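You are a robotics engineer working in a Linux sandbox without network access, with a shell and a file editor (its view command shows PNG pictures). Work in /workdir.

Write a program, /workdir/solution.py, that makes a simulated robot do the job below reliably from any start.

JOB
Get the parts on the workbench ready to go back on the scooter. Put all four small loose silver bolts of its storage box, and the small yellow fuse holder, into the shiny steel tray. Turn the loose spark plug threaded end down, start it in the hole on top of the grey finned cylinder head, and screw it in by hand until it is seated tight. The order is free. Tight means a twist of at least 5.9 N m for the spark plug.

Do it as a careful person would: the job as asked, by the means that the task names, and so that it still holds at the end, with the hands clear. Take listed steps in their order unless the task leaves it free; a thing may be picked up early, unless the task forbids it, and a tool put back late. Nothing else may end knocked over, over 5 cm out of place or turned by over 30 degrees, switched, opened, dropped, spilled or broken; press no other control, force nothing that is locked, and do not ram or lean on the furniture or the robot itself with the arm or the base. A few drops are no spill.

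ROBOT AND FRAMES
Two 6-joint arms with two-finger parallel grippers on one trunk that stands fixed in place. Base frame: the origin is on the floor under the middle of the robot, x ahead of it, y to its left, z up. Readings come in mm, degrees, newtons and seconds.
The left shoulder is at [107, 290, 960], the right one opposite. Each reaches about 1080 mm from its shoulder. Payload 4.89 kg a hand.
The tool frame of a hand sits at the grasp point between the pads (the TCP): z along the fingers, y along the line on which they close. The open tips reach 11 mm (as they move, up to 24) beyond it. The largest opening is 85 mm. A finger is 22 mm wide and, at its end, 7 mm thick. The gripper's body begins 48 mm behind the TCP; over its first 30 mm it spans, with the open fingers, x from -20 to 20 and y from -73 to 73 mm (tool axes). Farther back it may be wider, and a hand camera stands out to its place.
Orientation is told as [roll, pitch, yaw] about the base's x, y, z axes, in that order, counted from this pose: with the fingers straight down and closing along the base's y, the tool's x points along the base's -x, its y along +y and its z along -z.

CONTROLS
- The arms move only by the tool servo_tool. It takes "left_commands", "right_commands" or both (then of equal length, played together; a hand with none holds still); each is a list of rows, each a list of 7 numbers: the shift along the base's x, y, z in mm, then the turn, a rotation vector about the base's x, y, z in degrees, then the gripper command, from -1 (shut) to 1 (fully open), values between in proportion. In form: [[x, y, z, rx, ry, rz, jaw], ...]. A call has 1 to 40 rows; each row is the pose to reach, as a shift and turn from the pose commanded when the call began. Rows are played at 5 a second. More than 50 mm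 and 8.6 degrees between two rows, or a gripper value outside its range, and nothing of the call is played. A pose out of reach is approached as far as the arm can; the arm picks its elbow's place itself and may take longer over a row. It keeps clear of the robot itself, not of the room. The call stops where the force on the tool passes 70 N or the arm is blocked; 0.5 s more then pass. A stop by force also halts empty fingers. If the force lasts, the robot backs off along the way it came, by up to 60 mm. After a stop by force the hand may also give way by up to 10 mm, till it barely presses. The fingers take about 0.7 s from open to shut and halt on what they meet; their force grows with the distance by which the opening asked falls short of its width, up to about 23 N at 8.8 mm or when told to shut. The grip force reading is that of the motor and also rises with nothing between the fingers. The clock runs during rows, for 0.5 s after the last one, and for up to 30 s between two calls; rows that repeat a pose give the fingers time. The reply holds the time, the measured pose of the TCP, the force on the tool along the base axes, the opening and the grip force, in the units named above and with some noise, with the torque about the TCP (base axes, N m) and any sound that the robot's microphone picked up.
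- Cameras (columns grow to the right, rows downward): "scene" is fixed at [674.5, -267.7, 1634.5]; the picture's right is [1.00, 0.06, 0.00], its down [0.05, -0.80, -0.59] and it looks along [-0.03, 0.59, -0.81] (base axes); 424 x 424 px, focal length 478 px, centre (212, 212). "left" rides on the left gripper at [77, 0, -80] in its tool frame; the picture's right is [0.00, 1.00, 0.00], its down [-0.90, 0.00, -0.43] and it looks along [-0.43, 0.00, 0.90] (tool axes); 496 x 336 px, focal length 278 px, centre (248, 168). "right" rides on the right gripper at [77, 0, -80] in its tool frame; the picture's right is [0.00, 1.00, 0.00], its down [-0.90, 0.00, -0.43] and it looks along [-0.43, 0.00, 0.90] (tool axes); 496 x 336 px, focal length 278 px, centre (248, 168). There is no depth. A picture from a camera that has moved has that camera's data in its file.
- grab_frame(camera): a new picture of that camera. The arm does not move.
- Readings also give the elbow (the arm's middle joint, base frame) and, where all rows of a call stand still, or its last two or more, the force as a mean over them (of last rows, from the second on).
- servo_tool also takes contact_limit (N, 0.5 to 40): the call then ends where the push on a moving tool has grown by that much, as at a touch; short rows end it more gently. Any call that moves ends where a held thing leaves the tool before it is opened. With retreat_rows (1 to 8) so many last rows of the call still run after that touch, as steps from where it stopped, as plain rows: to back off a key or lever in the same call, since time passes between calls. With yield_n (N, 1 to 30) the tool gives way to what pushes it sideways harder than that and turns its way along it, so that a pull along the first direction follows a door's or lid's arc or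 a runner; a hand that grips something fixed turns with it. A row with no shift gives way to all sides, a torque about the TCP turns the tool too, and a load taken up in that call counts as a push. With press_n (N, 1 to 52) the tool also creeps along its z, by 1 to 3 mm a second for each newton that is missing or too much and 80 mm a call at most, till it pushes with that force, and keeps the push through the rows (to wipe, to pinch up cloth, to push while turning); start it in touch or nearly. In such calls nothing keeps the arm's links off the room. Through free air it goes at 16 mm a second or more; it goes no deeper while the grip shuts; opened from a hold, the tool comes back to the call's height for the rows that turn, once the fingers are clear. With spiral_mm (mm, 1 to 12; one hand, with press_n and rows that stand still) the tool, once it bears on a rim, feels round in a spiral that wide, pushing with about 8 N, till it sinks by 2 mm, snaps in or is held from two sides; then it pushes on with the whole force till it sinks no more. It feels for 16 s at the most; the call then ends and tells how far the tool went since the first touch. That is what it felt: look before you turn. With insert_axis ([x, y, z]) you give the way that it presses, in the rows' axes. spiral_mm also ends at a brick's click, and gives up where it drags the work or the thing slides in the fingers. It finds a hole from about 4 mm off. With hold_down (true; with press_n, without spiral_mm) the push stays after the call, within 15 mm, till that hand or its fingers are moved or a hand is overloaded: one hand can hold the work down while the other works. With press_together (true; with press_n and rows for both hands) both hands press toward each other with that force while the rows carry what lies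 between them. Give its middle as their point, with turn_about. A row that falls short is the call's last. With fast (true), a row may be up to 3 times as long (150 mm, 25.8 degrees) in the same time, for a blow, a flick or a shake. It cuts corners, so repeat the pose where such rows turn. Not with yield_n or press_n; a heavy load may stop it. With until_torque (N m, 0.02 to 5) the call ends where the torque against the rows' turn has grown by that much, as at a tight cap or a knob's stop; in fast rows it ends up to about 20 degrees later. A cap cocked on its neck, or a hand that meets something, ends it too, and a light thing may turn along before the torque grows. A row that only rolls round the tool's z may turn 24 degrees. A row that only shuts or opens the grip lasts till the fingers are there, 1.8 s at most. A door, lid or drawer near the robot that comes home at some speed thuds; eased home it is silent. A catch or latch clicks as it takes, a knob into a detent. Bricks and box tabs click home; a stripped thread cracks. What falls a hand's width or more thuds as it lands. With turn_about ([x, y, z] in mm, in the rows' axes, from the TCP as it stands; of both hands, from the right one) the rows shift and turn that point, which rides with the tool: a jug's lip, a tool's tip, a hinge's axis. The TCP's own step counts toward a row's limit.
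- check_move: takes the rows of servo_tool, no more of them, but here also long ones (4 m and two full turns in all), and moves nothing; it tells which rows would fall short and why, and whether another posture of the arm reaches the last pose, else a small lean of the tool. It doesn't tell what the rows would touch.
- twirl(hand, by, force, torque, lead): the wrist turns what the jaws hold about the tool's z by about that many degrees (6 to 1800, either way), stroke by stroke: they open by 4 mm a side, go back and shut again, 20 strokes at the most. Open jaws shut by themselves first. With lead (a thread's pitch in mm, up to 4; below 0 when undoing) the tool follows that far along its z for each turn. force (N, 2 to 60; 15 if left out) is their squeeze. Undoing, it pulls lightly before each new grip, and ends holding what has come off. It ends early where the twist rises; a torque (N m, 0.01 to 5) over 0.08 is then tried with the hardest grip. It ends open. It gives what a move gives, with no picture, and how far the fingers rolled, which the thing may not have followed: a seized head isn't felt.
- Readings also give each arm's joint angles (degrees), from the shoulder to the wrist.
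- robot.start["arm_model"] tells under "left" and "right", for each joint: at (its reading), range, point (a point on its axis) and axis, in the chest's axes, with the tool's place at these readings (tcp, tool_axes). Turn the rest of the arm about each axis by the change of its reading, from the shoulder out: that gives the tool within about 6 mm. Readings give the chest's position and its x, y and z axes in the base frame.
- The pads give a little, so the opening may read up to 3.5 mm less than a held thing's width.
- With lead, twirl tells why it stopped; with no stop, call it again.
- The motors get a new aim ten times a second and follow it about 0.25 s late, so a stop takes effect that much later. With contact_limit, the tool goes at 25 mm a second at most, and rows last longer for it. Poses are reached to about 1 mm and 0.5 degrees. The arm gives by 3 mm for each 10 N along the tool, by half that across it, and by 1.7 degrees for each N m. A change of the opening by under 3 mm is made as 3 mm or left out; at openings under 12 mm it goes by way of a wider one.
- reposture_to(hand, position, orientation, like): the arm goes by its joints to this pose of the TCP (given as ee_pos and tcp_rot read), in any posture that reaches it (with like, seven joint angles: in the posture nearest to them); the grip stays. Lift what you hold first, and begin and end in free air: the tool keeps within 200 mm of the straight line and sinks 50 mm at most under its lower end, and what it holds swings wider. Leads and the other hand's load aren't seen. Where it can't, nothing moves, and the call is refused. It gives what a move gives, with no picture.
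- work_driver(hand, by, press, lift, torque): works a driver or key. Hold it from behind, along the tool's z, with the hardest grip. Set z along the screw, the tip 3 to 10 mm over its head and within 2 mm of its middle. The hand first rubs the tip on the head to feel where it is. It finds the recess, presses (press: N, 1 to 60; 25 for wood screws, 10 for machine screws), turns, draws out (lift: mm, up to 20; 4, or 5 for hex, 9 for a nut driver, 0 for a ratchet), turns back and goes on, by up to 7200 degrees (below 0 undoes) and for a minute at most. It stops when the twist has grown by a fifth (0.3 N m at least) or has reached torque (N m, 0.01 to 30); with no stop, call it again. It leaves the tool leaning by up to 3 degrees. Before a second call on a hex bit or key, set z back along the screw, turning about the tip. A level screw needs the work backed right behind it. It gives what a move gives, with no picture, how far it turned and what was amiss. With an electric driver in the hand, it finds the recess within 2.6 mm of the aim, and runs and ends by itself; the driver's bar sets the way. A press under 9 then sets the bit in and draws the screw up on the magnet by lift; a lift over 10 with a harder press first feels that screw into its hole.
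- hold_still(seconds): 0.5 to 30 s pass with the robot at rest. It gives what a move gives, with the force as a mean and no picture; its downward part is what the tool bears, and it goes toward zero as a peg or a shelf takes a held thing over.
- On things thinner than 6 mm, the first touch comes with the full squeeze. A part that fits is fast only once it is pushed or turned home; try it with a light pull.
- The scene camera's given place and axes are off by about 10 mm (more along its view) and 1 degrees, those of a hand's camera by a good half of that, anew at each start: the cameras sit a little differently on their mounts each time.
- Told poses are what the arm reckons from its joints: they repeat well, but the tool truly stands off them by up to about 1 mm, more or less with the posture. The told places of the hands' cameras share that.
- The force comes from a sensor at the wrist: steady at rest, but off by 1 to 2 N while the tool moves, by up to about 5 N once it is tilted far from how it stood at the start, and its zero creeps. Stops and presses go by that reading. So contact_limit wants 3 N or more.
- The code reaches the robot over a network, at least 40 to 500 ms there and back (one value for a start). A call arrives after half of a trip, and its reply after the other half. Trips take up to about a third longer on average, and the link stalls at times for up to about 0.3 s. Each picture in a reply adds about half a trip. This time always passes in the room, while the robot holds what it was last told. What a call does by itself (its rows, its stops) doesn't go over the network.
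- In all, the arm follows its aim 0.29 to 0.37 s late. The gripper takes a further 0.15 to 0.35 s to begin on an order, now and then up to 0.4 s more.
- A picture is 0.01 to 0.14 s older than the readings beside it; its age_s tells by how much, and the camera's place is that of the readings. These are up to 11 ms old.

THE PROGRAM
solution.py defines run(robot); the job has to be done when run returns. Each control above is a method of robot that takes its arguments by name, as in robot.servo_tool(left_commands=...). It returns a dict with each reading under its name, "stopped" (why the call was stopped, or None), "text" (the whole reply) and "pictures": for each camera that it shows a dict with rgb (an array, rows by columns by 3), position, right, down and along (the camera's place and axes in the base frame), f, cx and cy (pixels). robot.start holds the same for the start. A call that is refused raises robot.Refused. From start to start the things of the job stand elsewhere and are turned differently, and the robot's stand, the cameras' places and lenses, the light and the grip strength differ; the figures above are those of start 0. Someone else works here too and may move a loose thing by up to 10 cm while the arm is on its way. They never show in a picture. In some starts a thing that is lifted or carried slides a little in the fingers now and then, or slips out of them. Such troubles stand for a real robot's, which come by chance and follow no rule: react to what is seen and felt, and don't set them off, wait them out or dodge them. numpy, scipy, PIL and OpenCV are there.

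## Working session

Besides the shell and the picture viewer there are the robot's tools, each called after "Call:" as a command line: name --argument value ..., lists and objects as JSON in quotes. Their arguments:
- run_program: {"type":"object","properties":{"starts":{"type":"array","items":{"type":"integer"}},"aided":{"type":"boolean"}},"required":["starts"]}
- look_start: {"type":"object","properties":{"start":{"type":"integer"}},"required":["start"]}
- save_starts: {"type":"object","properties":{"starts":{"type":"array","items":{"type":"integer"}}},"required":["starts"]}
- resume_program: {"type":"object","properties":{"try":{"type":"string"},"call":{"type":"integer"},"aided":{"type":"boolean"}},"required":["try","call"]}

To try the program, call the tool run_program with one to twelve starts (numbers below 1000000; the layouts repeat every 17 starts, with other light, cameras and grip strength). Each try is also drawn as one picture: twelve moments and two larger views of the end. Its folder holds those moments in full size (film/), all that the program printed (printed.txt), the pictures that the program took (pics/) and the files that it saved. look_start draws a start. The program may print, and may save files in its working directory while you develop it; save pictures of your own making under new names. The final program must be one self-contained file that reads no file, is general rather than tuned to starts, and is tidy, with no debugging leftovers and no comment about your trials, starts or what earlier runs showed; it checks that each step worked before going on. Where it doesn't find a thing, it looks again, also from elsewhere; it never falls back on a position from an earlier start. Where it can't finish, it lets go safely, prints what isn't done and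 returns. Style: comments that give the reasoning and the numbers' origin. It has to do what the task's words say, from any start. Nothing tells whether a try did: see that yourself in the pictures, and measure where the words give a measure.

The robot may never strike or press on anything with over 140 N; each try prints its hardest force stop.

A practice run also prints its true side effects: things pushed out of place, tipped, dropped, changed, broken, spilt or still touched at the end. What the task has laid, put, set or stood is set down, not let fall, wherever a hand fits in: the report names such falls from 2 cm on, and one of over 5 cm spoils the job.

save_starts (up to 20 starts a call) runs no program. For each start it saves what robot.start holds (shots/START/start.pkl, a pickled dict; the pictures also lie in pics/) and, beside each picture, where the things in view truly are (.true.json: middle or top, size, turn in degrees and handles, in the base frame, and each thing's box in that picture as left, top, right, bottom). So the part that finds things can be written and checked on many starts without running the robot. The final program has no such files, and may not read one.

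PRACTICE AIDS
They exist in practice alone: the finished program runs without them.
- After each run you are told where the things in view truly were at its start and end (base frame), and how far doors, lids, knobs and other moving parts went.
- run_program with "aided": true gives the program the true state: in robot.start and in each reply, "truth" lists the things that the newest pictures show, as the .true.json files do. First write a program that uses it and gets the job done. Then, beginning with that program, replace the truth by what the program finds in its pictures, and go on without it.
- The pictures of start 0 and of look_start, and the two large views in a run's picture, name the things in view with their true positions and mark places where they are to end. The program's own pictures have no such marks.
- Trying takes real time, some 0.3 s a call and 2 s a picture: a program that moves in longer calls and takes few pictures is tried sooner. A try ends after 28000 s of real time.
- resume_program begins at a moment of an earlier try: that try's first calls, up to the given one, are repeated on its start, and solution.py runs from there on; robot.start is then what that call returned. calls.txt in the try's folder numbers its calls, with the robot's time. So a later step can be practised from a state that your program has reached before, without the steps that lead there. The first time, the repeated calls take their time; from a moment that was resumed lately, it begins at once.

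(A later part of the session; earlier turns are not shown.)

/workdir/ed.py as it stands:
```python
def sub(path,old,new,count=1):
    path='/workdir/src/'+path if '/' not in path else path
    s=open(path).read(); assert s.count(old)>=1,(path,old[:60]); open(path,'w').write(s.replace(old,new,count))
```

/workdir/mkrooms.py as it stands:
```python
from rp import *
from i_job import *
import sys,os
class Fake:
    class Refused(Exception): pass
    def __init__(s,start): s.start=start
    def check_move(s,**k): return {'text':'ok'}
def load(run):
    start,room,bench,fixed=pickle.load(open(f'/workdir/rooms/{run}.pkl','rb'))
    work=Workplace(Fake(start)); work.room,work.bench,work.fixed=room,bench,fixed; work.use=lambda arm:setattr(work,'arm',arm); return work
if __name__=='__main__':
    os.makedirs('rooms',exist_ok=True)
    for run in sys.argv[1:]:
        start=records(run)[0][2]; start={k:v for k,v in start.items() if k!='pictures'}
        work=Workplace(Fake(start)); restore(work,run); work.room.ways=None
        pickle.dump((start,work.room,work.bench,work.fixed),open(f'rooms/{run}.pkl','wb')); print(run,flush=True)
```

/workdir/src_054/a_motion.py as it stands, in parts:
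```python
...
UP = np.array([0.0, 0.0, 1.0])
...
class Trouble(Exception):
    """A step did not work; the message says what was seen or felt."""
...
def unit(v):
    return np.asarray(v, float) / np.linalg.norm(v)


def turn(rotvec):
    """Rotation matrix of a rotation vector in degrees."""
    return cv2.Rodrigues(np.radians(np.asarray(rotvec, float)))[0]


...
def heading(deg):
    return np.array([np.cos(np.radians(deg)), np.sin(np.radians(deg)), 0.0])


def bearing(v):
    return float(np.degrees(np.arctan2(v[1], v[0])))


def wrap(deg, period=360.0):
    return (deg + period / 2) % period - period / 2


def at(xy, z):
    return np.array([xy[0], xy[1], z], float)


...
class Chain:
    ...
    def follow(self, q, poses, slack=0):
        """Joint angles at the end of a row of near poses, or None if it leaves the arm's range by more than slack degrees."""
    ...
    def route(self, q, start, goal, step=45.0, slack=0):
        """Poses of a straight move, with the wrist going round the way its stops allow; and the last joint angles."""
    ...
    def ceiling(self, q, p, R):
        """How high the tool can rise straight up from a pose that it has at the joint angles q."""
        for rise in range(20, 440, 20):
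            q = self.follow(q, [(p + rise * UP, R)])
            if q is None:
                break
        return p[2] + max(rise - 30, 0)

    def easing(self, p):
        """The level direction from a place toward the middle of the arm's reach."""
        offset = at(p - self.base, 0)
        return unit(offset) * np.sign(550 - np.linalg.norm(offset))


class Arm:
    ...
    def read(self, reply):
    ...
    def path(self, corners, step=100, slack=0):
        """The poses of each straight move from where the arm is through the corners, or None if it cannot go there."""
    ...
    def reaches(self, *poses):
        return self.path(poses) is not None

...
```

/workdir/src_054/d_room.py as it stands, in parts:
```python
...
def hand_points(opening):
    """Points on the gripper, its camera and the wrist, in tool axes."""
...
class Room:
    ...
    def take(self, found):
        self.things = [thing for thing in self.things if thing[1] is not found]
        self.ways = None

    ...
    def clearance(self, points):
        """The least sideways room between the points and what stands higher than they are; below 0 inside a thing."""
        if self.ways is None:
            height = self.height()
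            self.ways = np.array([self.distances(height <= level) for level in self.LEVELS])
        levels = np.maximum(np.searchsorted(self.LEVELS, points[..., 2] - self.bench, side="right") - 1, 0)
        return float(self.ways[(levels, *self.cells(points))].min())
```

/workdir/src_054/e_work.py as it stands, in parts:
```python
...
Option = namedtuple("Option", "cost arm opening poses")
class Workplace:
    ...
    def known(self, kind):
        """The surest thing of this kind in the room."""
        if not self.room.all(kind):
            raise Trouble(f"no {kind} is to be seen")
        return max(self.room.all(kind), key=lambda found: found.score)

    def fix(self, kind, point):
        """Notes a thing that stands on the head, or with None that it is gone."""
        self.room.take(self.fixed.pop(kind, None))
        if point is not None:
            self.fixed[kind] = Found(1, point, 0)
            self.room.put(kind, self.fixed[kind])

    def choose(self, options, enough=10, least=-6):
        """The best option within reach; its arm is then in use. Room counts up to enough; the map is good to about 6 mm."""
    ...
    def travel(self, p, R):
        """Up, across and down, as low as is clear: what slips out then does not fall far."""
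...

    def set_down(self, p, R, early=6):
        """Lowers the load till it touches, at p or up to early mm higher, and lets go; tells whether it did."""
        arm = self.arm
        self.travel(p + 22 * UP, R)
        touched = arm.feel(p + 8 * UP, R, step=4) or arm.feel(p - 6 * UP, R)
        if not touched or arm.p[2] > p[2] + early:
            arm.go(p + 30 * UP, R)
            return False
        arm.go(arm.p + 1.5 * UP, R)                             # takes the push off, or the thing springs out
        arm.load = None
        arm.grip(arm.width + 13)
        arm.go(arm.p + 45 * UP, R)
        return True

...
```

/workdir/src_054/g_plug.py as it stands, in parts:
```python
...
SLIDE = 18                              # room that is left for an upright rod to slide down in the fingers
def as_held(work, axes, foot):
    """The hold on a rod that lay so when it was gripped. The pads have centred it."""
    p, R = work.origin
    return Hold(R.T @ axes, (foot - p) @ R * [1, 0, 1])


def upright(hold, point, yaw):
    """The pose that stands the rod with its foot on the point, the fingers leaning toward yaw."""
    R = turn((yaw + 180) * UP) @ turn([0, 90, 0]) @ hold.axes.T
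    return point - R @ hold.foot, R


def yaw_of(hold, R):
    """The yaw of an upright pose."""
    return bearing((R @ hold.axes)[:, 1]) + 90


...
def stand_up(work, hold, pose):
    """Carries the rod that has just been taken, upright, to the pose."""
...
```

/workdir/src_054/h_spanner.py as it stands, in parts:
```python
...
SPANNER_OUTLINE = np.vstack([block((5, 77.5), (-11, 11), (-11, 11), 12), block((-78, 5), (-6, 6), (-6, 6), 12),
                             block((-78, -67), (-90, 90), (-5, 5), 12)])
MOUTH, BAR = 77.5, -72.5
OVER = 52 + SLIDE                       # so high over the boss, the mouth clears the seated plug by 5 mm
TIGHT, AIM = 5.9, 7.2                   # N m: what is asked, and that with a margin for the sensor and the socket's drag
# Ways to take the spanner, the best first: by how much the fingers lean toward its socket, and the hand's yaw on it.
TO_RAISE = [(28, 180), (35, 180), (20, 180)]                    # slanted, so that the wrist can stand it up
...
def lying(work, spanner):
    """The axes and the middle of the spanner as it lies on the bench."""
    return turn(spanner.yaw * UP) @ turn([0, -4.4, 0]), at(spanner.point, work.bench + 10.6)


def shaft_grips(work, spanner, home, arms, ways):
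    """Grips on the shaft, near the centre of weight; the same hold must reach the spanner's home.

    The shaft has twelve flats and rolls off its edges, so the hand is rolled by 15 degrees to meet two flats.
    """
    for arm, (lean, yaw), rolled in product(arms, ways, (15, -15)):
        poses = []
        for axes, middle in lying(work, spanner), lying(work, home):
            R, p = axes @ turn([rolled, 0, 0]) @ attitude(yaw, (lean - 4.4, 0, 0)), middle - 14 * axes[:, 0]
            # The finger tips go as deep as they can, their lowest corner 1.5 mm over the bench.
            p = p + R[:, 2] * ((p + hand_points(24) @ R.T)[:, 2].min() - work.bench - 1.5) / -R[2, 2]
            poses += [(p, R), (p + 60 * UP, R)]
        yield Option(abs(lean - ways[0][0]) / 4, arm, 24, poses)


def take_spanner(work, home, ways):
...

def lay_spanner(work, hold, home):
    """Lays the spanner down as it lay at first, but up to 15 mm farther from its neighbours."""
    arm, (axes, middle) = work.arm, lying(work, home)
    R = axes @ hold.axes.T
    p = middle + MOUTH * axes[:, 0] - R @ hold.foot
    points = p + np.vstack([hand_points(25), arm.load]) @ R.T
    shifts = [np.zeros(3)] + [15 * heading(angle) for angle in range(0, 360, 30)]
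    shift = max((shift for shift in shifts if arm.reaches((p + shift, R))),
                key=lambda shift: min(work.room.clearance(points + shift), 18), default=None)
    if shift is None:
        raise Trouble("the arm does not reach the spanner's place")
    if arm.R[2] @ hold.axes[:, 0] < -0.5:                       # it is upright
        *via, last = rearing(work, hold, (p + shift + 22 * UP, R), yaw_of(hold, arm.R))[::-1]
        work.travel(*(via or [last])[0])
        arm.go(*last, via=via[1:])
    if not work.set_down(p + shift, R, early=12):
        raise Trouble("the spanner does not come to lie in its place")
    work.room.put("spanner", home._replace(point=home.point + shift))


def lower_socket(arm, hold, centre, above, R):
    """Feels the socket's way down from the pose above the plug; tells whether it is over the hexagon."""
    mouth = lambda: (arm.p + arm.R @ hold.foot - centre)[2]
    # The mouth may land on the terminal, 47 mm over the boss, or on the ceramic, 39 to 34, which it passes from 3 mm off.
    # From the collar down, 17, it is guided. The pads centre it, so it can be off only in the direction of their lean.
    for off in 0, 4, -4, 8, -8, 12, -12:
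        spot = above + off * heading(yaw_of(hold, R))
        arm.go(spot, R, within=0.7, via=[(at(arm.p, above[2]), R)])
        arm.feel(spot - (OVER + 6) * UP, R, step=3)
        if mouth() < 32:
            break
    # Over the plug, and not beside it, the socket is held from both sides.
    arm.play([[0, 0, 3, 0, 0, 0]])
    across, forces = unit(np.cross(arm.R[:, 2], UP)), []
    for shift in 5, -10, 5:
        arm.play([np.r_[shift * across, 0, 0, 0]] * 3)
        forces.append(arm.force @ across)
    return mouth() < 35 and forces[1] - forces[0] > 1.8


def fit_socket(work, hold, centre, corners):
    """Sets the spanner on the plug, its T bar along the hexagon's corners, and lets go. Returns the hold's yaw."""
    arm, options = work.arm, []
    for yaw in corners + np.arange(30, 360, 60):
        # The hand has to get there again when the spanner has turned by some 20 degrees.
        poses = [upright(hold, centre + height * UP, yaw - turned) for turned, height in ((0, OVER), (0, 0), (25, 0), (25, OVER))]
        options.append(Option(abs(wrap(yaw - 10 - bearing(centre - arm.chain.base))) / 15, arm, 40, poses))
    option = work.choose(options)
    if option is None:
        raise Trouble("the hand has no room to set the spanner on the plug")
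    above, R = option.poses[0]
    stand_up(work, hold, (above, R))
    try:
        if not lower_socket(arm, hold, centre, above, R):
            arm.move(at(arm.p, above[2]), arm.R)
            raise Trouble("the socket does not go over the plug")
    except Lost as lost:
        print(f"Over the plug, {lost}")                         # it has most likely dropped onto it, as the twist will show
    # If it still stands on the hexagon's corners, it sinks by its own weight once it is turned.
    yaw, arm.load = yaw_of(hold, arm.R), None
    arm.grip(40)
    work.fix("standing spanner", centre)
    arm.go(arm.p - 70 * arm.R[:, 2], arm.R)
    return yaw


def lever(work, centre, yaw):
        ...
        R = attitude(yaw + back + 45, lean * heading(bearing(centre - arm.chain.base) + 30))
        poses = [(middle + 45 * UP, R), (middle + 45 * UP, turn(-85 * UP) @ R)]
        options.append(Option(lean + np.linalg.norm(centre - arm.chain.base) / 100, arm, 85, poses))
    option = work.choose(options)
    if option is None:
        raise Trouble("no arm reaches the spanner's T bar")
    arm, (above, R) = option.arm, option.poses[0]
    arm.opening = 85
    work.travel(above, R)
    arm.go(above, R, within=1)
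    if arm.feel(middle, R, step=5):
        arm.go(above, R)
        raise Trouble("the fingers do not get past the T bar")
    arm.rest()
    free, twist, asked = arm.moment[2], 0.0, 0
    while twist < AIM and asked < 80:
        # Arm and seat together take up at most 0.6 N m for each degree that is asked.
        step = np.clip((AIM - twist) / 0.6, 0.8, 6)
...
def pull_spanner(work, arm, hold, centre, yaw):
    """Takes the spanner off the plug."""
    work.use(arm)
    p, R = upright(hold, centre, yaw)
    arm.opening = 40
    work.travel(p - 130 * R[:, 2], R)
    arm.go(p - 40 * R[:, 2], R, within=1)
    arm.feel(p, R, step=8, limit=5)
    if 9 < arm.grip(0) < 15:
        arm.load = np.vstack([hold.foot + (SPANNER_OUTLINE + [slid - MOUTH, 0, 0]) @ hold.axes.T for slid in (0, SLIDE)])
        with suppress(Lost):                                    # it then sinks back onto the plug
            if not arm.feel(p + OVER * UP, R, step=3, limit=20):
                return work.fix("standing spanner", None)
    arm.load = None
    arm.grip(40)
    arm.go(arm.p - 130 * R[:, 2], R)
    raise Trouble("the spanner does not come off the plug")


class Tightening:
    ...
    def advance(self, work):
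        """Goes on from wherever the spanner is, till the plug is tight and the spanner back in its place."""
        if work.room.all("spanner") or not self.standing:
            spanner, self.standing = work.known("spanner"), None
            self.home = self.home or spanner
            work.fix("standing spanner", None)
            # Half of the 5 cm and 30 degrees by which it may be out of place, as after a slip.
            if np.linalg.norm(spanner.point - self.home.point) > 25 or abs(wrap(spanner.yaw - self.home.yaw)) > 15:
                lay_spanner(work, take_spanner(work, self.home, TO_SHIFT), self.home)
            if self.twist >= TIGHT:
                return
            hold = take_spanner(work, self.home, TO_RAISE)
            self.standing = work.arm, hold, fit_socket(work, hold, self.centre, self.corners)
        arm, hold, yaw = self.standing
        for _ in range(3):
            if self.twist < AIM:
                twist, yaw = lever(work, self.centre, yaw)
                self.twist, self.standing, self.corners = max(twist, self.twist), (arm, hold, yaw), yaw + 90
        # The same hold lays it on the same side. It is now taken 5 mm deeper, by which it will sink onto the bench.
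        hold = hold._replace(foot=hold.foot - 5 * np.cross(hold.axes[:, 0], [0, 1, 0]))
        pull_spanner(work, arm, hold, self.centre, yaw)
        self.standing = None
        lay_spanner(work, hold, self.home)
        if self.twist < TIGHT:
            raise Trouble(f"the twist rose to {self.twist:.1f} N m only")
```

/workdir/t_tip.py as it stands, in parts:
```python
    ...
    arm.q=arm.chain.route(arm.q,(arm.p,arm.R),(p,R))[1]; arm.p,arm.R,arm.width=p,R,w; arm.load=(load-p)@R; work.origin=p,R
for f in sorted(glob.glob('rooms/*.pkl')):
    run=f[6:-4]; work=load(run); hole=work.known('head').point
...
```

```bash
cd /workdir; cat devlog.py; cat build.py; cat testtail.txt; cat show.py; cat sm.sh; cat lg.sh
```

```text
"""dev only: logs calls of the job's methods with their results"""
import sys,time,pickle,traceback,numpy as np
sys.path.insert(0,'/workdir/src')
np.set_printoptions(precision=1,suppress=True,linewidth=200)
OUT=open('log.txt','w'); REC=open('rec.pkl','wb'); STATE={'clock':0,'truth':{}, 'n':0}
def log(*a): print('%6.1f #%d'%(STATE['clock'],STATE['n']),*a,file=OUT,flush=True)
class Spy:
    def __init__(s,robot): s.r=robot; s.start=robot.start; s.Refused=robot.Refused; s.note(robot.start); pickle.dump(('start',{},robot.start),REC)
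    def note(s,rep):
        STATE['clock']=rep.get('clock',STATE['clock']); STATE['rep']=rep
        T=rep.get('truth') or []
        for name in {t['name'] for t in T}: STATE['truth'][name]=[t for t in T if t['name']==name]
        if rep.get('stopped'): log('   stopped:',rep['stopped'][:70])
        for l in rep.get('text','').split('\n'):
            if 'sound' in l.lower() or 'heard' in l.lower(): log('   ',l[:150])
    def __getattr__(s,name):
        f=getattr(s.r,name)
        def g(**k):
            rep=f(**k); STATE['n']+=1; s.note(rep); pickle.dump((name,k,rep),REC); REC.flush(); return rep
        return g
def short(x):
    if hasattr(x,'_fields') and 'poses' in x._fields:
        from a_motion import yaw_and_lean
        y,l=yaw_and_lean(x.poses[0][1]); return f'Opt({x.cost:.1f} {x.arm.side} {x.opening:.0f} {x.poses[0][0]} yaw {y:.0f} lean {l[:2]})'
    if hasattr(x,'_fields') and 'foot' in x._fields: return f'Hold({x.axes[:,0]*100} {x.foot})'
    if hasattr(x,'_fields') and 'score' not in x._fields: return 'shape%d'%x.radius
    if hasattr(x,'_fields'): return f'F({x.score:.2f} {x.point} {x.yaw if x.yaw is None else round(x.yaw)})'
    if isinstance(x,np.ndarray): return str(x) if x.size<=3 else ''
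    if isinstance(x,(tuple,list)): return '('+','.join(short(v) for v in x[:6])+')'
    if isinstance(x,(str,int,bool,type(None))): return str(x)
    if isinstance(x,float): return '%.1f'%x
    return ''
def trace(owner,*names):
    for name in names:
        def make(f,name):
            def g(*a,**k):
                t=time.process_time()
                try: r=f(*a,**k)
                except Exception as e: log(name,' '.join(short(x) for x in a),'!!',type(e).__name__,e); raise
                log(name,' '.join(short(x) for x in a),'->',short(r),'[%.0fs]'%(time.process_time()-t)); return r
            return g
        setattr(owner,name,make(getattr(owner,name),name))
def truth(name): return [(t['centre'],t['yaw'],t['tilt']) for t in STATE['truth'].get(name,[])]
"""python build.py [dev]: joins src/*.py into solution.py (final) or writes the logging driver"""
import glob,re,sys
parts=[open(p).read() for p in sorted(glob.glob('/workdir/src/[a-z]_*.py'))]
body=[re.sub(r'^(from|import) .*\n','',s,flags=re.M).strip('\n') for s in parts]
text=open('/workdir/src/head.txt').read()+'\n'+'\n\n\n'.join(body)+'\n'
open('/workdir/final.py','w').write(text)
if sys.argv[1:]==['dev']: text+=open('/workdir/devtail.txt').read()
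open('/workdir/solution.py','w').write(text)


def _run(robot):
    work = Workplace(robot)
    work.fixed["head"] = Found(1, np.array([750.3, 69.5, 897.5]), 0)
    del work.sought["plug"]
    work.survey()
    work.fix("standing plug", work.fixed["head"].point)
    last = Tightening(*persist(work, run_down, work.fixed["head"].point, tries=2))
    last.home = Found(1, np.array([840, 356.5, 810.]), 90)
    persist(work, last.advance)
    print("twist", last.twist)
    stand_clear(work)
    print(truth("plug spanner"))
import sys
from rp import *
from a_motion import *
rec=records(sys.argv[1]); a,b=int(sys.argv[2]),int(sys.argv[3])
foot=np.array([float(v) for v in sys.argv[4].split(',')]) if len(sys.argv)>4 else np.zeros(3)
np.set_printoptions(precision=1,suppress=True,linewidth=220)
side='left'
for k in range(max(a-30,0),min(b+1,len(rec))):
    n,arg,r=rec[k]
    for s in('left','right'):
        if s+'_commands' in arg: side=s
    if k<a: continue
    if n=='check_move': print(k,r['text'][:150]); continue
    if n=='grab_frame': print(k,'frame',[(t['name'],t['centre'],t.get('yaw'),t.get('tilt')) for t in r.get('truth') or [] if t['name'] in('plug spanner','spark plug')]); continue
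    R=Rotation.from_euler('xyz',r[side+'_tcp_rot'],degrees=True).as_matrix()@TOOL_DOWN; p=np.array(r[side+'_ee_pos'])
    rows=arg.get(side+'_commands',[[0]*7]); y,l=yaw_and_lean(R)
    print(k,'%.1f'%r['clock'],side[0],len(rows),np.array(rows[-1]),{x:v for x,v in arg.items() if 'comm' not in x and x!='turn_about'},'p',p+R@foot,'y%.1f'%y,l[:2],'F',np.array(r[side+'_ft_force']),'M',np.round(r[side+'_moment'],2).tolist(),'w',r[side+'_grip_width'],'STOP' if r['stopped'] else '')
#!/bin/bash
# one-line summaries of runs
for d in /workdir/runs/$1*; do echo "== $(basename $d) $(tail -1 $d/log.txt | cut -c1-20)"; grep -a "PRINT\|Error\|heard" $d/log.txt | cut -c1-170 | head -${2:-12}; done
#!/bin/bash
# short log of a run
grep -v "stopped: stopped\|PRINT\|let_go\| stow .*-> None\|examine  tray" /workdir/runs/$1*/log.txt | sed -e "s/'//g" -e 's/  */ /g' -e 's/ \[[0-9]*s\]$//' | awk '{ if ($3=="survey") print substr($0,1,'${2:-520}'); else print substr($0,1,200)}'
```

```bash
cd /workdir; cat src/f_parts.py; cat devtail.txt; cat rp.py; cat ed.py; ls rooms | wc -l
```

```text
from e_work import *

# Places in the tray's axes, far enough apart and from its walls for the open fingers. The first is for the fuse holder.
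SLOTS = {"fuse": [(21, 18), (21, 0)], "bolt": [(-42, 18), (-42, -18), (42, -18), (0, -18), (-21, 0), (21, -8)]}
TRAY_FLOOR = 4


def from_above(point, R, floor):
    """The tool's place that has the shut finger tips over the point, with their lowest corner 2 mm over the floor."""
    return at(point, floor + 2 + 11 * abs(R[2, 0]) + 12 * abs(R[2, 1])) - tip_length(12) * R[:, 2]


def grips(arm, part, floor, openings, skews):
    """Ways to take a lying part from above: across it, or askew, leaning or less open where a neighbour is in the way."""
    outward = bearing(part.point - arm.chain.base)
    axis = outward if part.yaw is None else part.yaw
    for opening, skew, back, lean in product(openings, skews, (0, 180), (0, 15, -15, 30, -30)):
        yaw = axis + skew + back
        R = attitude(yaw, lean * heading(yaw))
        cost = (openings[0] - opening) / 3 + abs(lean) / 6 + abs(wrap(yaw - outward)) / 200
        yield Option(cost + (0 if part.yaw is None else abs(skew) / 8), arm, opening, [(from_above(part.point, R, floor), R)])


def stow(work, kind, guess, slots, layout):
    """Takes one small part and sets it down in the first of the slots that is free; layout tells the tray's ends apart."""
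    room, tray = work.room, work.known("tray")
    along = layout + wrap(tray.yaw - layout, 180)
    arm, part = work.arm, work.examine(kind, guess)
    room.take(part)
    if kind == "fuse":
        # It is held by its yellow half, 20 mm from its middle; the pads turn it square to them.
        spot, ahead = part._replace(point=part.point - 6 * heading(part.yaw)), 20
        option = work.choose(grips(arm, spot, work.bench, (38, 30), (0, 8, -8)))
        outline = block((-12, 52), (-9, 9), (0, 12), 10)
    else:
        spot, ahead = part, 0
        option = work.choose(grips(arm, spot, work.bench, (36, 27), range(-75, 91, 15)))
        outline = block((-9, 9), (-9, 9), (0, 21), 10)
    if option is None:
        raise Trouble(f"the fingers have no room at the {kind}")
    axis = bearing(option.poses[0][1][:, 1]) + 90
    axis += 180 * (abs(wrap(axis - (part.yaw or 0))) > 90)
    try:
        work.pick(option, (4, 25), at(spot.point, work.bench) + outline @ turn(axis * UP).T)
    except Trouble:
        room.put(kind, part._replace(score=0.9 * guess.score))  # so the others come first
        raise
    # The part keeps its level: the tool only turns about the upright, to lay it along or across the tray.
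    offset, R = work.origin[0] - at(spot.point, work.bench) - ahead * heading(axis), work.origin[1]
    # If a part that has slipped blocks all free slots, this one may lie on top of it.
    for early, (u, v) in product((6, 18), slots):
        options = []
        for yaw in (0, 180) if kind == "fuse" else (0, 90, 180, 270):
            spin = wrap(along + yaw - axis)
            place = at(tray.point + u * heading(along) + v * heading(along + 90), work.bench + TRAY_FLOOR)
            pose = place + turn(spin * UP) @ offset, turn(spin * UP) @ R
            options.append(Option(abs(spin) / 100, arm, arm.width + 13, [pose]))
        option = work.choose(options)
        if option and work.set_down(*option.poses[0], early):
            slots.remove((u, v))
            break
    else:
        raise Trouble(f"the {kind} finds no place in the tray")
    # The tray is loose too: see that it is still under the place.
    tips = option.poses[0][0] + 24 * option.poses[0][1][:, 2]
    if not inside(work.examine("tray", tray), rim(-60, -8), tips):
        raise Trouble(f"the {kind} was set down beside the tray")


def stow_all(work, kind, wanted, layout):
    """Puts so many parts of one kind into the tray; returns how many are left."""
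    slots, slipped_in, troubles, vain, tray_seen = list(SLOTS[kind]), 0, 0, 0, False
    while wanted and troubles < 10 and vain < 3:
        try:
            if not (work.room.all(kind) and work.room.all("tray")):
                # What slipped out over the tray, and is not on the bench when that is looked over again, lies in the tray.
                if vain and wanted <= slipped_in and work.room.all("tray"):
                    return 0
                work.survey()
                vain += 1
                continue
            tray, part = work.known("tray"), work.known(kind)
            # There are only so many, so the least sure of the others are something else.
            for other in sorted(work.room.all(kind), key=lambda other: -other.score)[wanted + max(vain - 1, 0):]:
                work.room.take(other)
            work.use(work.nearest(part.point, tray.point)[0])
            if not tray_seen:
                work.examine("tray", tray)
            stow(work, kind, part, slots, layout)
            wanted, vain, tray_seen = wanted - 1, 0, True
        except Trouble as trouble:
            print(f"With the {kind}: {trouble}")
            troubles, tray_seen = troubles + 1, False
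            work.let_go()
            if isinstance(trouble, Lost):
                slipped_in += inside(work.known("tray"), rim(-60, 15), work.arm.p)
                vain = 0
                for other in work.room.all(kind):               # it may have hit them, so all are looked for anew
                    work.room.take(other)
    return wanted


def tidy_up(work):
    """Fills the tray, the fuse holder first, as its metal tab would pass for a bolt. Returns what is not done."""
    layout = persist(work, lambda work: work.known("tray").yaw)
    left = {"fuse holder": stow_all(work, "fuse", 1, layout)}
    if not left["fuse holder"]:
        del work.sought["fuse"]
    left["bolts"] = stow_all(work, "bolt", 4, layout)
    return [f"{name} not in the tray: {count}" for name, count in left.items() if count]


# ---- dev only
import sys; sys.path.insert(0,'/workdir')
from devlog import Spy,log,trace,short,traceback,truth
class _G:
    def __getattr__(s,k): return globals()[k]
    def __setattr__(s,k,v): globals()[k]=v
trace(Workplace,'examine','pick','set_down','let_go')
trace(_G(),'sight_hole','plug_top','find_corners','start_thread','lay_plug_out','stand_up','fit_socket','lever','pull_spanner','lay_spanner','stow','tidy_up','run_down')
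_survey=Workplace.survey
def _s(w):
    _survey(w); log('survey',w.bench,[(k,short(f)) for k,f in w.room.things])
Workplace.survey=_s
_run,_print=run,print
def print(*a): log('PRINT',*a); _print(*a)
def run(robot):
    try: _run(Spy(robot))
    except Exception: log(traceback.format_exc()); raise
    log('END')
"""offline access to a recorded run"""
import glob,pickle,re
from dm import *
def records(run):
    f=open(glob.glob(f'/workdir/runs/{run}/rec.pkl')[0],'rb'); out=[]
    while True:
        try: out.append(pickle.load(f))
        except EOFError: return out
class Replay:
    class Refused(Exception): pass
    def __init__(s,run): s.rec=records(run); s.start=s.rec[0][2]; s.k=0
    def __getattr__(s,name):
        def g(**k):
            s.k+=1; n,_,rep=s.rec[s.k]; assert n==name,(s.k,n,name); return rep
        return g
def run_views(run):
    """all views of a run (with .call, .rgb), cameras calibrated from the first 18"""
    from b_views import View,Camera,calibrate,rough_level
    import os
    rec=records(run); C={'left':Camera(),'right':Camera()}; V=[]; w={}
    for k,(n,a,rep) in enumerate(rec):
        for s in C:
            if s+'_grip_width' in rep: w[s]=rep[s+'_grip_width']
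        if n=='grab_frame' and a['camera'] in C:
            s=a['camera']; v=View(rep['pictures'][s],C[s],w[s]); v.call=k; v.side=s; v.rgb=rep['pictures'][s]['rgb'].astype(np.float32); v.truth=rep.get('truth'); V.append(v)
    N=20 if int(run[:3])<32 else 22
    for c in C.values(): c.learn_wood([v for v in V[:N] if v.camera is c])
    p=glob.glob(f'/workdir/runs/{run}/')[0]+'cal.pkl'
    if not os.path.exists(p):
        b,m=calibrate(V[:N],rough_level(V[:N],range(760,850,10))); pickle.dump((b,m,{s:C[s].mount for s in C}),open(p,'wb'))
    b,m,M=pickle.load(open(p,'rb'))
    for s in C: C[s].mount[:]=M[s]
    T={}
    for n,a,rep in rec[:72]:
        for t in rep.get('truth') or []:
            L=T.setdefault(t['name'],[])
            if all(np.linalg.norm(np.subtract(t['centre'],o['centre']))>5 for o in L): L.append(t)
    return V,b,m,T
def colour(chart):
    l,w,g=np.moveaxis(chart.tones+[0,0.65,0.03],-1,0)
    rgb=np.dstack([l+w/2-g/3,l+2*g/3,l-w/2-g/3]); return (np.exp(rgb)*130*chart.seen[...,None])[::-1]
def restore(work,run):
    """gives a Workplace the room of a recorded run's first survey"""
    V,b,m,T=run_views(run)
    work.bench,work.marks=b,m
    work.cameras={a:next(v.camera for v in V if v.side==a.side) for a in work.arms}
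    work.sweep=lambda:V[:20 if int(run[:3])<32 else 22]; work.park=lambda a:None
    work.survey(); del work.sweep,work.park; work.surveys=1
def sweeps(run):
    """the survey sweeps of a run: (views, truth by name), with bench and marks"""
    V,b,m,_=run_views(run)
    import re
    ends=[int(x) for x in re.findall(r'#(\d+) survey',open(glob.glob(f'/workdir/runs/{run}/log.txt')[0]).read())]
    out=[]
    for e in ends:
        S=[v for v in V if e-(64 if int(run[:3])<32 else 70)<v.call<=e and abs(v.told[0][2]-1200)<6]
        T={}
        for v in S:
            for t in v.truth or []:
                L=T.setdefault(t['name'],[])
                if all(np.linalg.norm(np.subtract(t['centre'],o['centre']))>5 for o in L): L.append(t)
        out.append((S,T))
    return out,b,m
def sub(path,old,new,count=1):
    path='/workdir/src/'+path if '/' not in path else path
    s=open(path).read(); assert s.count(old)>=1,(path,old[:60]); open(path,'w').write(s.replace(old,new,count))
18
```

```bash
cd /workdir; cat > /tmp/e1.py <<'EOF'
import sys; sys.path.insert(0,'/workdir')
from ed import sub
F='h_spanner.py'
sub(F,'''TIGHT, AIM = 5.9''','''DEEPER = 11                             # from the finger tips, where the bench allows a grip, to the middle of the pads
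TIGHT, AIM = 5.9''')
old=open('/workdir/src/'+F).read()
a=old.index('def lay_spanner'); b=old.index('def lower_socket')
sub(F,old[a:b],'''def tipping(work, hold, mouth, R):
    """Poses that tip the spanner from where it lies, with the tool's axes R, up onto its mouth.

    The mouth stays 8 mm over its place, so the spanner, should it slip out, falls back to where it lay.
    """
    arm, axis, options = work.arm, hold.axes[:, 0], []
    pitch = unit(np.cross(UP, R @ axis)) * np.degrees(np.arccos(-R[2] @ axis))
    points = np.vstack([hand_points(arm.width), spanner_points(hold)])
    for off in 0, 20, -20, 40, -40, 60, -60:
        # The wrist may need a turn about the upright. That comes late, when the T bar is clear of its neighbours.
        turns = [turn(off * s ** 2 * UP) @ turn(pitch * s) @ R for s in np.linspace(0, 1, 13)]
        poses = [(at(mouth - Rk @ hold.foot, work.bench + 8 - (points @ Rk[2]).min()), Rk) for Rk in turns]
        options.append(Option(abs(off) / 10, arm, arm.width, poses))
    option = work.choose(options)
    if option is None:
        raise Trouble("the arm cannot tip the spanner about its mouth")
    return option.poses


def stand_on_bench(work, hold, p, R):
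    """Lowers the upright spanner, past the last pose of its tipping, till it stands. Returns the hold, for it may have slid."""
    arm = work.arm
    if not arm.feel(p - 15 * UP, R):
        raise Trouble("the spanner does not come to stand on the bench")
    arm.go(arm.p + 1.5 * UP, R)                                 # takes the push off
    return hold._replace(foot=(at(arm.p + R @ hold.foot, work.bench) - arm.p) @ R)


def close_on_shaft(arm, hold):
    """Shuts the fingers on the standing spanner; tells whether they have it."""
    if 9 < arm.grip(0) < 15:
        arm.load = np.vstack([spanner_points(hold), spanner_points(hold) + SLIDE * hold.axes[:, 0]])
    return arm.load is not None


def raise_spanner(work, hold):
    """Stands the spanner that has just been taken on its mouth, and takes it deeper there. Returns the new hold."""
    arm = work.arm
    *via, (p, R) = tipping(work, hold, arm.p + arm.R @ hold.foot, arm.R)
    arm.go(p, R, within=1, via=via)
    hold, arm.load = stand_on_bench(work, hold, p, R), None
    # It would topple from 7 degrees on; fingers that open by 4 mm a side keep it within 3.
    arm.grip(20)
    forward = DEEPER * heading(yaw_of(hold, R))
    arm.go(arm.p + forward, R, within=1)
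    hold = hold._replace(foot=hold.foot - forward @ R)
    if not close_on_shaft(arm, hold):
        raise Trouble("the spanner has not stayed standing")
    return hold


def lay_spanner(work, hold, home):
    """Lays the spanner down as it lay at first, but up to 15 mm farther from its neighbours."""
    arm, (axes, middle) = work.arm, lying(work, home)
    R, mouth = axes @ hold.axes.T, middle + MOUTH * axes[:, 0]
    hand = hand_points(25) @ R.T
    # In the deeper hold the finger tips meet the bench first, and the spanner sinks the last centimetre between them.
    place = lambda spot: np.maximum(spot - R @ hold.foot, [-np.inf, -np.inf, work.bench - hand[:, 2].min()])
    points = place(mouth) + np.vstack([hand, spanner_points(hold) @ R.T])
    shifts = [np.zeros(3)] + [15 * heading(angle) for angle in range(0, 360, 30)]
    shift = max((shift for shift in shifts if arm.reaches((place(mouth + shift), R))),
                key=lambda shift: min(work.room.clearance(points + shift), 18), default=None)
    if shift is None:
        raise Trouble("the arm does not reach the spanner's place")
    if arm.R[2] @ hold.axes[:, 0] < -0.5:                       # it is upright
        p, S = tipping(work, hold, mouth + shift, R)[-1]
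        work.travel(p + SLIDE * UP, S)
        hold = stand_on_bench(work, hold, p, S)
        *via, last = tipping(work, hold, mouth + shift, R)[::-1]
        arm.go(*last, via=via)
    else:
        work.travel(place(mouth + shift) + 22 * UP, R)
    if not work.lower(place(mouth + shift), R, early=12):
        raise Trouble("the spanner does not come to lie in its place")
    work.room.put("spanner", home._replace(point=home.point + shift))


''')
sub(F,'''def shaft_grips(''','''def spanner_points(hold):
    """The held spanner's outline in tool axes."""
    return hold.foot + (SPANNER_OUTLINE - [MOUTH, 0, 0]) @ hold.axes.T


def shaft_grips(''')
sub(F,'''    stand_up(work, hold, (above, R))
''','''    work.travel(above, R)
''')
sub(F,'''    if 9 < arm.grip(0) < 15:
        arm.load = np.vstack([hold.foot + (SPANNER_OUTLINE + [slid - MOUTH, 0, 0]) @ hold.axes.T for slid in (0, SLIDE)])
        with''','''    if close_on_shaft(arm, hold):
        with''')
sub(F,'''            hold = take_spanner(work, self.home, TO_RAISE)
''','''            hold = raise_spanner(work, take_spanner(work, self.home, TO_RAISE))
''')
sub(F,'''        # The same hold lays it on the same side. It is now taken 5 mm deeper, by which it will sink onto the bench.
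        hold = hold._replace(foot=hold.foot - 5 * np.cross(hold.axes[:, 0], [0, 1, 0]))
        pull_spanner(work, arm, hold, self.centre, yaw)
''','''        pull_spanner(work, arm, hold, self.centre, yaw)         # the same hold lays it on the same side
''')
sub('e_work.py','''    def set_down(self, p, R, early=6):
        """Lowers the load till it touches, at p or up to early mm higher, and lets go; tells whether it did."""
        arm = self.arm
        self.travel(p + 22 * UP, R)
        touched = arm.feel(p + 8 * UP, R, step=4) or arm.feel(p - 6 * UP, R)
''','''    def set_down(self, p, R, early=6):
        self.travel(p + 22 * UP, R)
        return self.lower(p, R, early)

    def lower(self, p, R, early):
        """Lowers the load till it touches, at p or up to early mm higher, and lets go; tells whether it did."""
        arm = self.arm
        touched = arm.feel(p + 8 * UP, R, step=4) or arm.feel(p - 6 * UP, R)
''')
sub('/workdir/devtail.txt',"'stand_up',","'stand_up','raise_spanner','stand_on_bench',")
sub('/workdir/devtail.txt',"'set_down',","'lower',")
EOF
python /tmp/e1.py
cat > t_tip2.py <<'EOF'
from mkrooms import *
import time,copy
np.set_printoptions(precision=0,suppress=True,linewidth=220)
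def put(work,arm,p,R):
    q=arm.chain.route(arm.q,(arm.p,arm.R),(p,R),slack=3)[1]; assert q is not None
    arm.q=q; arm.p,arm.R=p,R
seen=set(); rng=np.random.default_rng(int(sys.argv[1]))
for f in sorted(glob.glob('rooms/*.pkl')):
    run=f[6:-4]; L=int(run.split('start')[1])%17
    if L in seen: continue
    seen.add(L)
    work=load(run); hole=work.known('head').point
    home=sp=work.known('spanner'); work.fix('seated plug',hole); work.room.take(sp)
    if int(sys.argv[1]): sp=sp._replace(point=sp.point+15*heading(sp.yaw+rng.uniform(-90,90)),yaw=sp.yaw+rng.uniform(-12,12))
    o=work.choose(shaft_grips(work,sp,home,work.arms,TO_RAISE)); arm=o.arm; p,R=o.poses[0]; p=p+2*R[:,2]
    trail=[]
    def go(p,R,within=0,via=()):
        legs=arm.path([*via,(p,R)],45) or arm.path([*via,(p,R)],45,slack=3)
        for leg in legs:
            for pose in leg: put(work,arm,*pose); trail.append((arm.p,arm.R,arm.q))
    arm.go=go; arm.hindered=lambda *a:False
    def feel(p,R,**k): go(p+7*UP,R); return True
    arm.feel=feel
    def grip(o): arm.opening=o; arm.width=max(o,11.6); return arm.width
    arm.grip=grip
    go(p,R); grip(0); axes,mid=lying(work,sp); arm.load=(mid+SPANNER_OUTLINE@axes.T-p)@R; work.origin=p,R
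    hold=as_held(work,axes,mid+MOUTH*axes[:,0]); go(p+18*axes[:,0]+3*UP,R)
    try:
        trail.clear(); h=raise_spanner(work,hold); y0=wrap(yaw_of(h,arm.R)-sp.yaw-180); q5=min(t[2][4] for t in trail)
        trail.clear()
        import h_spanner
        def stop(arm,hold,centre,above,R): raise StopIteration
        h_spanner.lower_socket=stop
        try: fit_socket(work,h,hole,rng.uniform(0,60))
        except StopIteration: pass
        out=(max((t[0]+t[1]@h.foot)[2] for t in trail)-work.bench, max(np.degrees(np.arccos(min(1,-t[1][2]@h.axes[:,0]))) for t in trail), wrap(yaw_of(h,arm.R)-sp.yaw-180))
        trail.clear(); go(arm.p,turn(-20*UP)@arm.R); work.lower=lambda *a,**k:True
        lay_spanner(work,h,home)
        print(run,L,arm.side,'off %.0f q5 %.0f'%(y0,q5),'hold',hold.foot,h.foot,'out: mouth max %.0f tilt %.0f turn %.0f'%out,'back: max %.0f'%(max((t[0]+t[1]@h.foot)[2] for t in trail)-work.bench),'q5 %.0f'%min(t[2][4] for t in trail),'shift',(work.known('spanner').point-home.point)@axes,flush=True)
    except Trouble as t: print(run,L,'TROUBLE',t,flush=True)
EOF
timeout 550 python t_tip2.py 0
```

```text
049_start83 15 left off 20 q5 25 hold [84.  0. 61.] [89.  3. 51.] out: mouth max 181 tilt 15 turn 99 back: max 176 q5 25 shift [-0. 15.  0.]
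049_start84 16 left off 0 q5 24 hold [84.  0. 61.] [89.  3. 51.] out: mouth max 180 tilt 14 turn 77 back: max 176 q5 24 shift [-0. 15.  0.]
049_start85 0 left off 0 q5 24 hold [84. -0. 61.] [89.  3. 51.] out: mouth max 181 tilt 15 turn 78 back: max 176 q5 24 shift [ 4. 15. -0.]
049_start86 1 TROUBLE the left arm has no clear way to [ 738.   68. 1071.]
049_start87 2 left off 0 q5 25 hold [84.  0. 61.] [89.  3. 51.] out: mouth max 180 tilt 6 turn 49 back: max 176 q5 24 shift [-0. 15.  0.]
049_start88 3 left off 0 q5 24 hold [84.  0. 61.] [89.  3. 51.] out: mouth max 180 tilt 8 turn 55 back: max 176 q5 24 shift [-0. 15.  0.]
049_start89 4 left off 0 q5 25 hold [84.  0. 61.] [89.  3. 51.] out: mouth max 183 tilt 22 turn 97 back: max 176 q5 25 shift [-0. 15.  0.]
049_start90 5 TROUBLE the left arm has no clear way to [ 691.  111. 1071.]
049_start91 6 TROUBLE the left arm has no clear way to [ 641.  165. 1070.]
049_start92 7 left off 0 q5 27 hold [84.  0. 61.] [89.  3. 51.] out: mouth max 180 tilt 8 turn 57 back: max 176 q5 26 shift [-0. 15.  0.]
050_start95 10 left off 0 q5 24 hold [84.  0. 61.] [89.  3. 51.] out: mouth max 180 tilt 6 turn 49 back: max 176 q5 24 shift [-0. 15.  0.]
050_start96 11 left off 0 q5 24 hold [84.  0. 61.] [89.  3. 51.] out: mouth max 180 tilt 9 turn 61 back: max 176 q5 24 shift [-0. 15.  0.]
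050_start97 12 left off 0 q5 24 hold [84. -0. 61.] [89.  3. 51.] out: mouth max 180 tilt 11 turn 67 back: max 176 q5 25 shift [ 4. 15. -0.]
050_start98 13 left off 0 q5 24 hold [84.  0. 61.] [89.  3. 51.] out: mouth max 180 tilt 10 turn 62 back: max 176 q5 24 shift [-0. 15.  0.]
```

```bash
cd /workdir; cat > t_tip3.py <<'EOF'
from mkrooms import *
np.set_printoptions(precision=0,suppress=True,linewidth=220)
for run in '049_start86','049_start90','049_start91','049_start89':
    work=load(run); hole=work.known('head').point
    home=sp=work.known('spanner'); work.fix('seated plug',hole); work.room.take(sp)
    o=work.choose(shaft_grips(work,sp,home,work.arms,TO_RAISE)); arm=o.arm; p,R=o.poses[0]; p=p+2*R[:,2]
    def put(p,R):
        arm.q=arm.chain.route(arm.q,(arm.p,arm.R),(p,R),slack=3)[1]; arm.p,arm.R=p,R
    put(p,R); arm.width=11.6; axes,mid=lying(work,sp); work.origin=p,R
    hold=as_held(work,axes,mid+MOUTH*axes[:,0]); put(p+18*axes[:,0]+3*UP,R)
    P=tipping(work,hold,arm.p+arm.R@hold.foot,arm.R)
    for pose in P: put(*pose)
    print(run,arm.p,hole,'yaw',yaw_of(hold,arm.R),'out',bearing(hole-arm.chain.base),arm.chain.low,arm.chain.high)
    for d in -30,0,30:
        g=upright(hold,hole+70*UP,bearing(hole-arm.chain.base)+10+d)
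        for z in 0,170:
            poses,_=arm.chain.route(arm.q,(arm.p+z*UP,arm.R),g,slack=100)
            q=arm.chain.follow(arm.q,[(arm.p+k*z/5*UP,arm.R) for k in range(6)],slack=100); Q=[]
            for pose in poses or []: q=arm.chain.follow(q,[pose],slack=100); Q.append(q)
            print('  ',d,z,np.min(Q,0) if Q else None,np.max(Q,0) if Q else None, Q[-1] if Q else None)
EOF
timeout 550 python t_tip3.py
```

```text
049_start86 [836. 471. 909.] [750.  68. 898.] yaw 269.6 out -26.991858294009187 [-166.  -91.   14.   70.   20. -171.] [166. 108. 158. 269. 160. 171.]
   -30 0 [ -29.   26.   77.  100.   27. -114.] [ 10.  44. 108. 198.  70.  -9.] [ 10.  26. 107. 198.  70.  -9.]
   -30 170 [ -29.   23.   67.   81.   27. -114.] [ 10.  36. 107. 198.  70.  -9.] [ 10.  26. 107. 198.  70.  -9.]
   0 0 [ -29.   25.   75.   98.   28. -114.] [ 24.  45. 109. 195. 110.   9.] [ 24.  29. 102. 195. 110.   9.]
   0 170 [ -29.   19.   64.   79.   28. -114.] [ 24.  37. 106. 195. 110.   9.] [ 24.  29. 102. 195. 110.   9.]
   30 0 [ -29.   24.   74.   97.   29. -114.] [ 33.  46. 103. 171. 143.  36.] [ 33.  37.  86. 170. 143.  36.]
   30 170 [ -29.   18.   63.   77.   29. -114.] [ 33.  38.  98. 170. 143.  36.] [ 33.  37.  86. 170. 143.  36.]
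049_start90 [785. 523. 909.] [700. 119. 898.] yaw 269.6 out -25.179425429911156 [-166.  -91.   14.   70.   20. -171.] [166. 108. 158. 269. 160. 171.]
   -30 0 [ -34.   19.   81.   90.   28. -125.] [  6.  41. 119. 201.  68. -10.] [  6.  19. 119. 201.  68. -10.]
   -30 170 [ -34.   16.   70.   71.   28. -125.] [  6.  32. 119. 201.  68. -10.] [  6.  19. 119. 201.  68. -10.]
   0 0 [ -35.   17.   80.   90.   31. -124.] [ 21.  42. 119. 200. 109.   9.] [ 21.  22. 113. 200. 109.   9.]
   0 170 [ -35.   12.   68.   70.   31. -124.] [ 21.  33. 117. 200. 109.   9.] [ 21.  22. 113. 200. 109.   9.]
   30 0 [ -35.   17.   78.   89.   32. -124.] [ 32.  42. 113. 175. 144.  36.] [ 32.  29.  98. 175. 144.  36.]
   30 170 [ -35.   11.   66.   69.   32. -124.] [ 32.  34. 108. 175. 144.  36.] [ 32.  29.  98. 175. 144.  36.]
049_start91 [735. 575. 908.] [650. 171. 897.] yaw 269.6 out -22.868775165637526 [-166.  -91.   14.   70.   20. -171.] [166. 108. 158. 269. 160. 171.]
   -30 0 [ -40.   11.   84.   83.   29. -134.] [  0.  38. 130. 204.  65. -12.] [  0.  11. 129. 204.  65. -12.]
   -30 170 [ -40.    7.   72.   63.   29. -134.] [  0.  30. 129. 204.  65. -12.] [  0.  11. 129. 204.  65. -12.]
   0 0 [ -41.   10.   82.   82.   34. -134.] [ 19.  39. 129. 204. 109.   9.] [ 19.  15. 124. 204. 109.   9.]
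   0 170 [ -41.    4.   70.   62.   34. -134.] [ 19.  31. 127. 204. 109.   9.] [ 19.  15. 124. 204. 109.   9.]
   30 0 [ -41.    9.   81.   82.   35. -133.] [ 30.  40. 121. 178. 144.  37.] [ 30.  22. 109. 178. 144.  37.]
   30 170 [ -41.    3.   69.   62.   35. -133.] [ 30.  32. 117. 178. 144.  37.] [ 30.  22. 109. 178. 144.  37.]
049_start89 [836. 373. 909.] [750. -30. 898.] yaw 269.6 out -33.1044650250365 [-166.  -91.   14.   70.   20. -171.] [166. 108. 158. 269. 160. 171.]
   -30 0 [-21.  31.  85. 122.  25. -96.] [ 18.  42. 102. 194.  71.  -8.] [ 18.  31.  98. 194.  71.  -8.]
   -30 170 [-21.  27.  77. 103.  25. -96.] [ 18.  32. 100. 194.  71.  -8.] [ 18.  31.  98. 194.  71.  -8.]
   0 0 [-22.  29.  83. 118.  26. -99.] [ 30.  43. 104. 192. 110.   9.] [ 30.  35.  92. 192. 110.   9.]
   0 170 [-22.  23.  74.  99.  26. -99.] [ 30.  35. 101. 192. 110.   9.] [ 30.  35.  92. 192. 110.   9.]
   30 0 [ -22.   28.   75.  115.   27. -100.] [ 39.  44. 100. 171. 143.  35.] [ 39.  42.  75. 166. 143.  35.]
   30 170 [ -22.   22.   73.   96.   27. -100.] [ 39.  42.  94. 166. 143.  35.] [ 39.  42.  75. 166. 143.  35.]
```

```bash
cd /workdir; cat > t_tip3.py <<'EOF'
from mkrooms import *
np.set_printoptions(precision=0,suppress=True,linewidth=220)
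for run in '049_start86','049_start91':
    work=load(run); hole=work.known('head').point
    home=sp=work.known('spanner'); work.fix('seated plug',hole); work.room.take(sp)
    o=work.choose(shaft_grips(work,sp,home,work.arms,TO_RAISE)); arm=o.arm; p,R=o.poses[0]; p=p+2*R[:,2]
    def put(p,R):
        arm.q=arm.chain.route(arm.q,(arm.p,arm.R),(p,R),slack=3)[1]; arm.p,arm.R=p,R
    put(p,R); arm.width=11.6; axes,mid=lying(work,sp); work.origin=p,R
    hold=as_held(work,axes,mid+MOUTH*axes[:,0]); put(p+18*axes[:,0]+3*UP,R)
    P=tipping(work,hold,arm.p+arm.R@hold.foot,arm.R)
    for pose in P: put(*pose)
    put(arm.p-8*UP,arm.R)
    arm.load=np.vstack([spanner_points(hold), spanner_points(hold) + SLIDE * hold.axes[:, 0]])
    goal=p,R=upright(hold,hole+70*UP,bearing(hole-arm.chain.base)+10)
    points = np.vstack([hand_points(12),arm.load])
    q = arm.chain.route(arm.q, (arm.p, arm.R), goal, step=100)[1]
    ends = [(pose, arm.chain.ceiling(qk, *pose)) for qk, pose in ((arm.q, (arm.p, arm.R)), (q, goal))]
    print(run,arm.p,arm.q,[e[1] for e in ends],p)
    for z in np.arange(arm.p[2],1220,20):
            (up, out), (down, back) = [[(at(pk, np.clip(z, pk[2], top)) + rise * (UP + arm.chain.easing(pk)), Rk)
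                                        for rise in (0, max(z - top, 0))] for (pk, Rk), top in ends]
            poses = arm.path([up, out, back, down, goal], step=15)
            print(z.round(), [arm.path([up, out, back, down, goal][:k], step=15) is not None for k in range(1,6)], poses and np.array([work.room.clearance(pk+points@Rk.T-6*UP) for leg in poses[1:4] for pk,Rk in leg]))
EOF
timeout 550 python t_tip3.py
```

```text
049_start86 [836. 471. 901.] [ -30.   50.   68.   86.   28. -125.] [np.float64(1031.1932065771944), np.float64(1459.1932065771944)] [ 728.   69. 1069.]
901.0 [True, True, True, True, True] [ 50.  50.  52.  56.  60.  64.  69.  74.  79.  71.  66.  62.  58.  54.  53.  56.  57.  62.  68.  76.  64.  52.  40.  69.  56.  42.  29.  16.   2. -10. -14. -14.]
921.0 [True, True, True, True, True] [ 50.  50.  52.  56.  60.  64.  69.  74.  79.  71.  66.  62.  58.  54.  53.  56.  57.  62.  68.  76.  68.  52.  82.  69.  56.  42.  29.  16.   2. -10. -14. -14.]
941.0 [True, True, True, True, True] [ 50.  50.  52.  56.  60.  64.  69.  74.  79.  71.  66.  62.  58.  54.  53.  56.  57.  62.  68.  79.  68.  94.  84.  69.  56.  44.  29.  16.   2. -10. -14. -14.]
961.0 [True, True, True, True, True] [ 50.  50.  52.  56.  60.  65.  70.  75.  76.  70.  65.  60.  55.  52.  54.  58.  59.  68.  75.  83.  94.  87.  72.  60.  45.  32.  16.   4. -10. -14. -14.]
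981.0 [True, True, True, True, True] [ 50.  50.  52.  56.  60.  65.  70.  75.  76.  70.  65.  60.  55.  52.  54.  58.  62.  68.  75.  85.  94.  87.  72.  60.  45.  32.  16.   4. -10. -14. -14.]
1001.0 [True, True, True, True, True] [ 50.  50.  52.  56.  60.  65.  70.  75.  76.  70.  65.  61.  57.  57.  54.  61.  63.  70.  78.  85.  94.  87.  74.  60.  45.  32.  16.   4. -10. -14. -14.]
1021.0 [True, True, True, True, True] [ 50.  50.  52.  56.  61.  66.  73.  78.  77.  72.  64.  62.  58.  60.  60.  64.  68.  74. 118. 108.  93.  78.  63.  47.  35.  20.   4. -10. -14. -14.]
1041.0 [True, True, True, True, True] [118.  62.  62.  67.  72.  77.  82.  87.  81.  78.  72.  68.  65. 118. 118. 118. 118. 118. 118. 107.  92.  77.  62.  47.  34.  20.   4. -10. -14. -14.]
1061.0 [True, False, False, False, False] None
1081.0 [True, False, False, False, False] None
1101.0 [True, False, False, False, False] None
1121.0 [True, False, False, False, False] None
1141.0 [True, False, False, False, False] None
1161.0 [True, False, False, False, False] None
1181.0 [True, False, False, False, False] None
1201.0 [True, False, False, False, False] None
049_start91 [735. 575. 900.] [ -42.   45.   75.   74.   35. -142.] [np.float64(910.4172452832634), np.float64(1458.4172452832634)] [ 629.  170. 1068.]
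900.0 [True, True, True, True, True] [ 50.  52.  52.  56.  60.  64.  68.  73.  78.  71.  66.  67.  62.  61.  60.  57.  57.  61.  66.  70.  76.  62.  50.  38.  66.  54.  41.  28.  16.   2. -10. -14. -14.]
920.0 [True, True, True, True, True] [ 58.  62.  62.  64.  69.  73.  78.  80.  84.  79.  76.  72.  67.  64.  61.  61.  62.  66.  71.  76.  68.  56.  81.  69.  56.  44.  28.  16.   4. -10. -14. -14.]
940.0 [True, True, True, True, True] [ 58.  70.  80.  80.  81.  84.  87.  91.  94.  96.  91.  85.  80.  75.  73.  70.  67.  72.  73.  77.  82.  70.  74.  86.  70.  58.  44.  32.  16.   4. -10. -14. -14.]
960.0 [True, False, False, False, False] None
980.0 [True, False, False, False, False] None
1000.0 [True, False, False, False, False] None
1020.0 [True, False, False, False, False] None
1040.0 [True, False, False, False, False] None
1060.0 [True, False, False, False, False] None
1080.0 [True, False, False, False, False] None
1100.0 [True, False, False, False, False] None
1120.0 [True, False, False, False, False] None
1140.0 [True, False, False, False, False] None
1160.0 [True, False, False, False, False] None
1180.0 [True, False, False, False, False] None
1200.0 [True, False, False, False, False] None
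```

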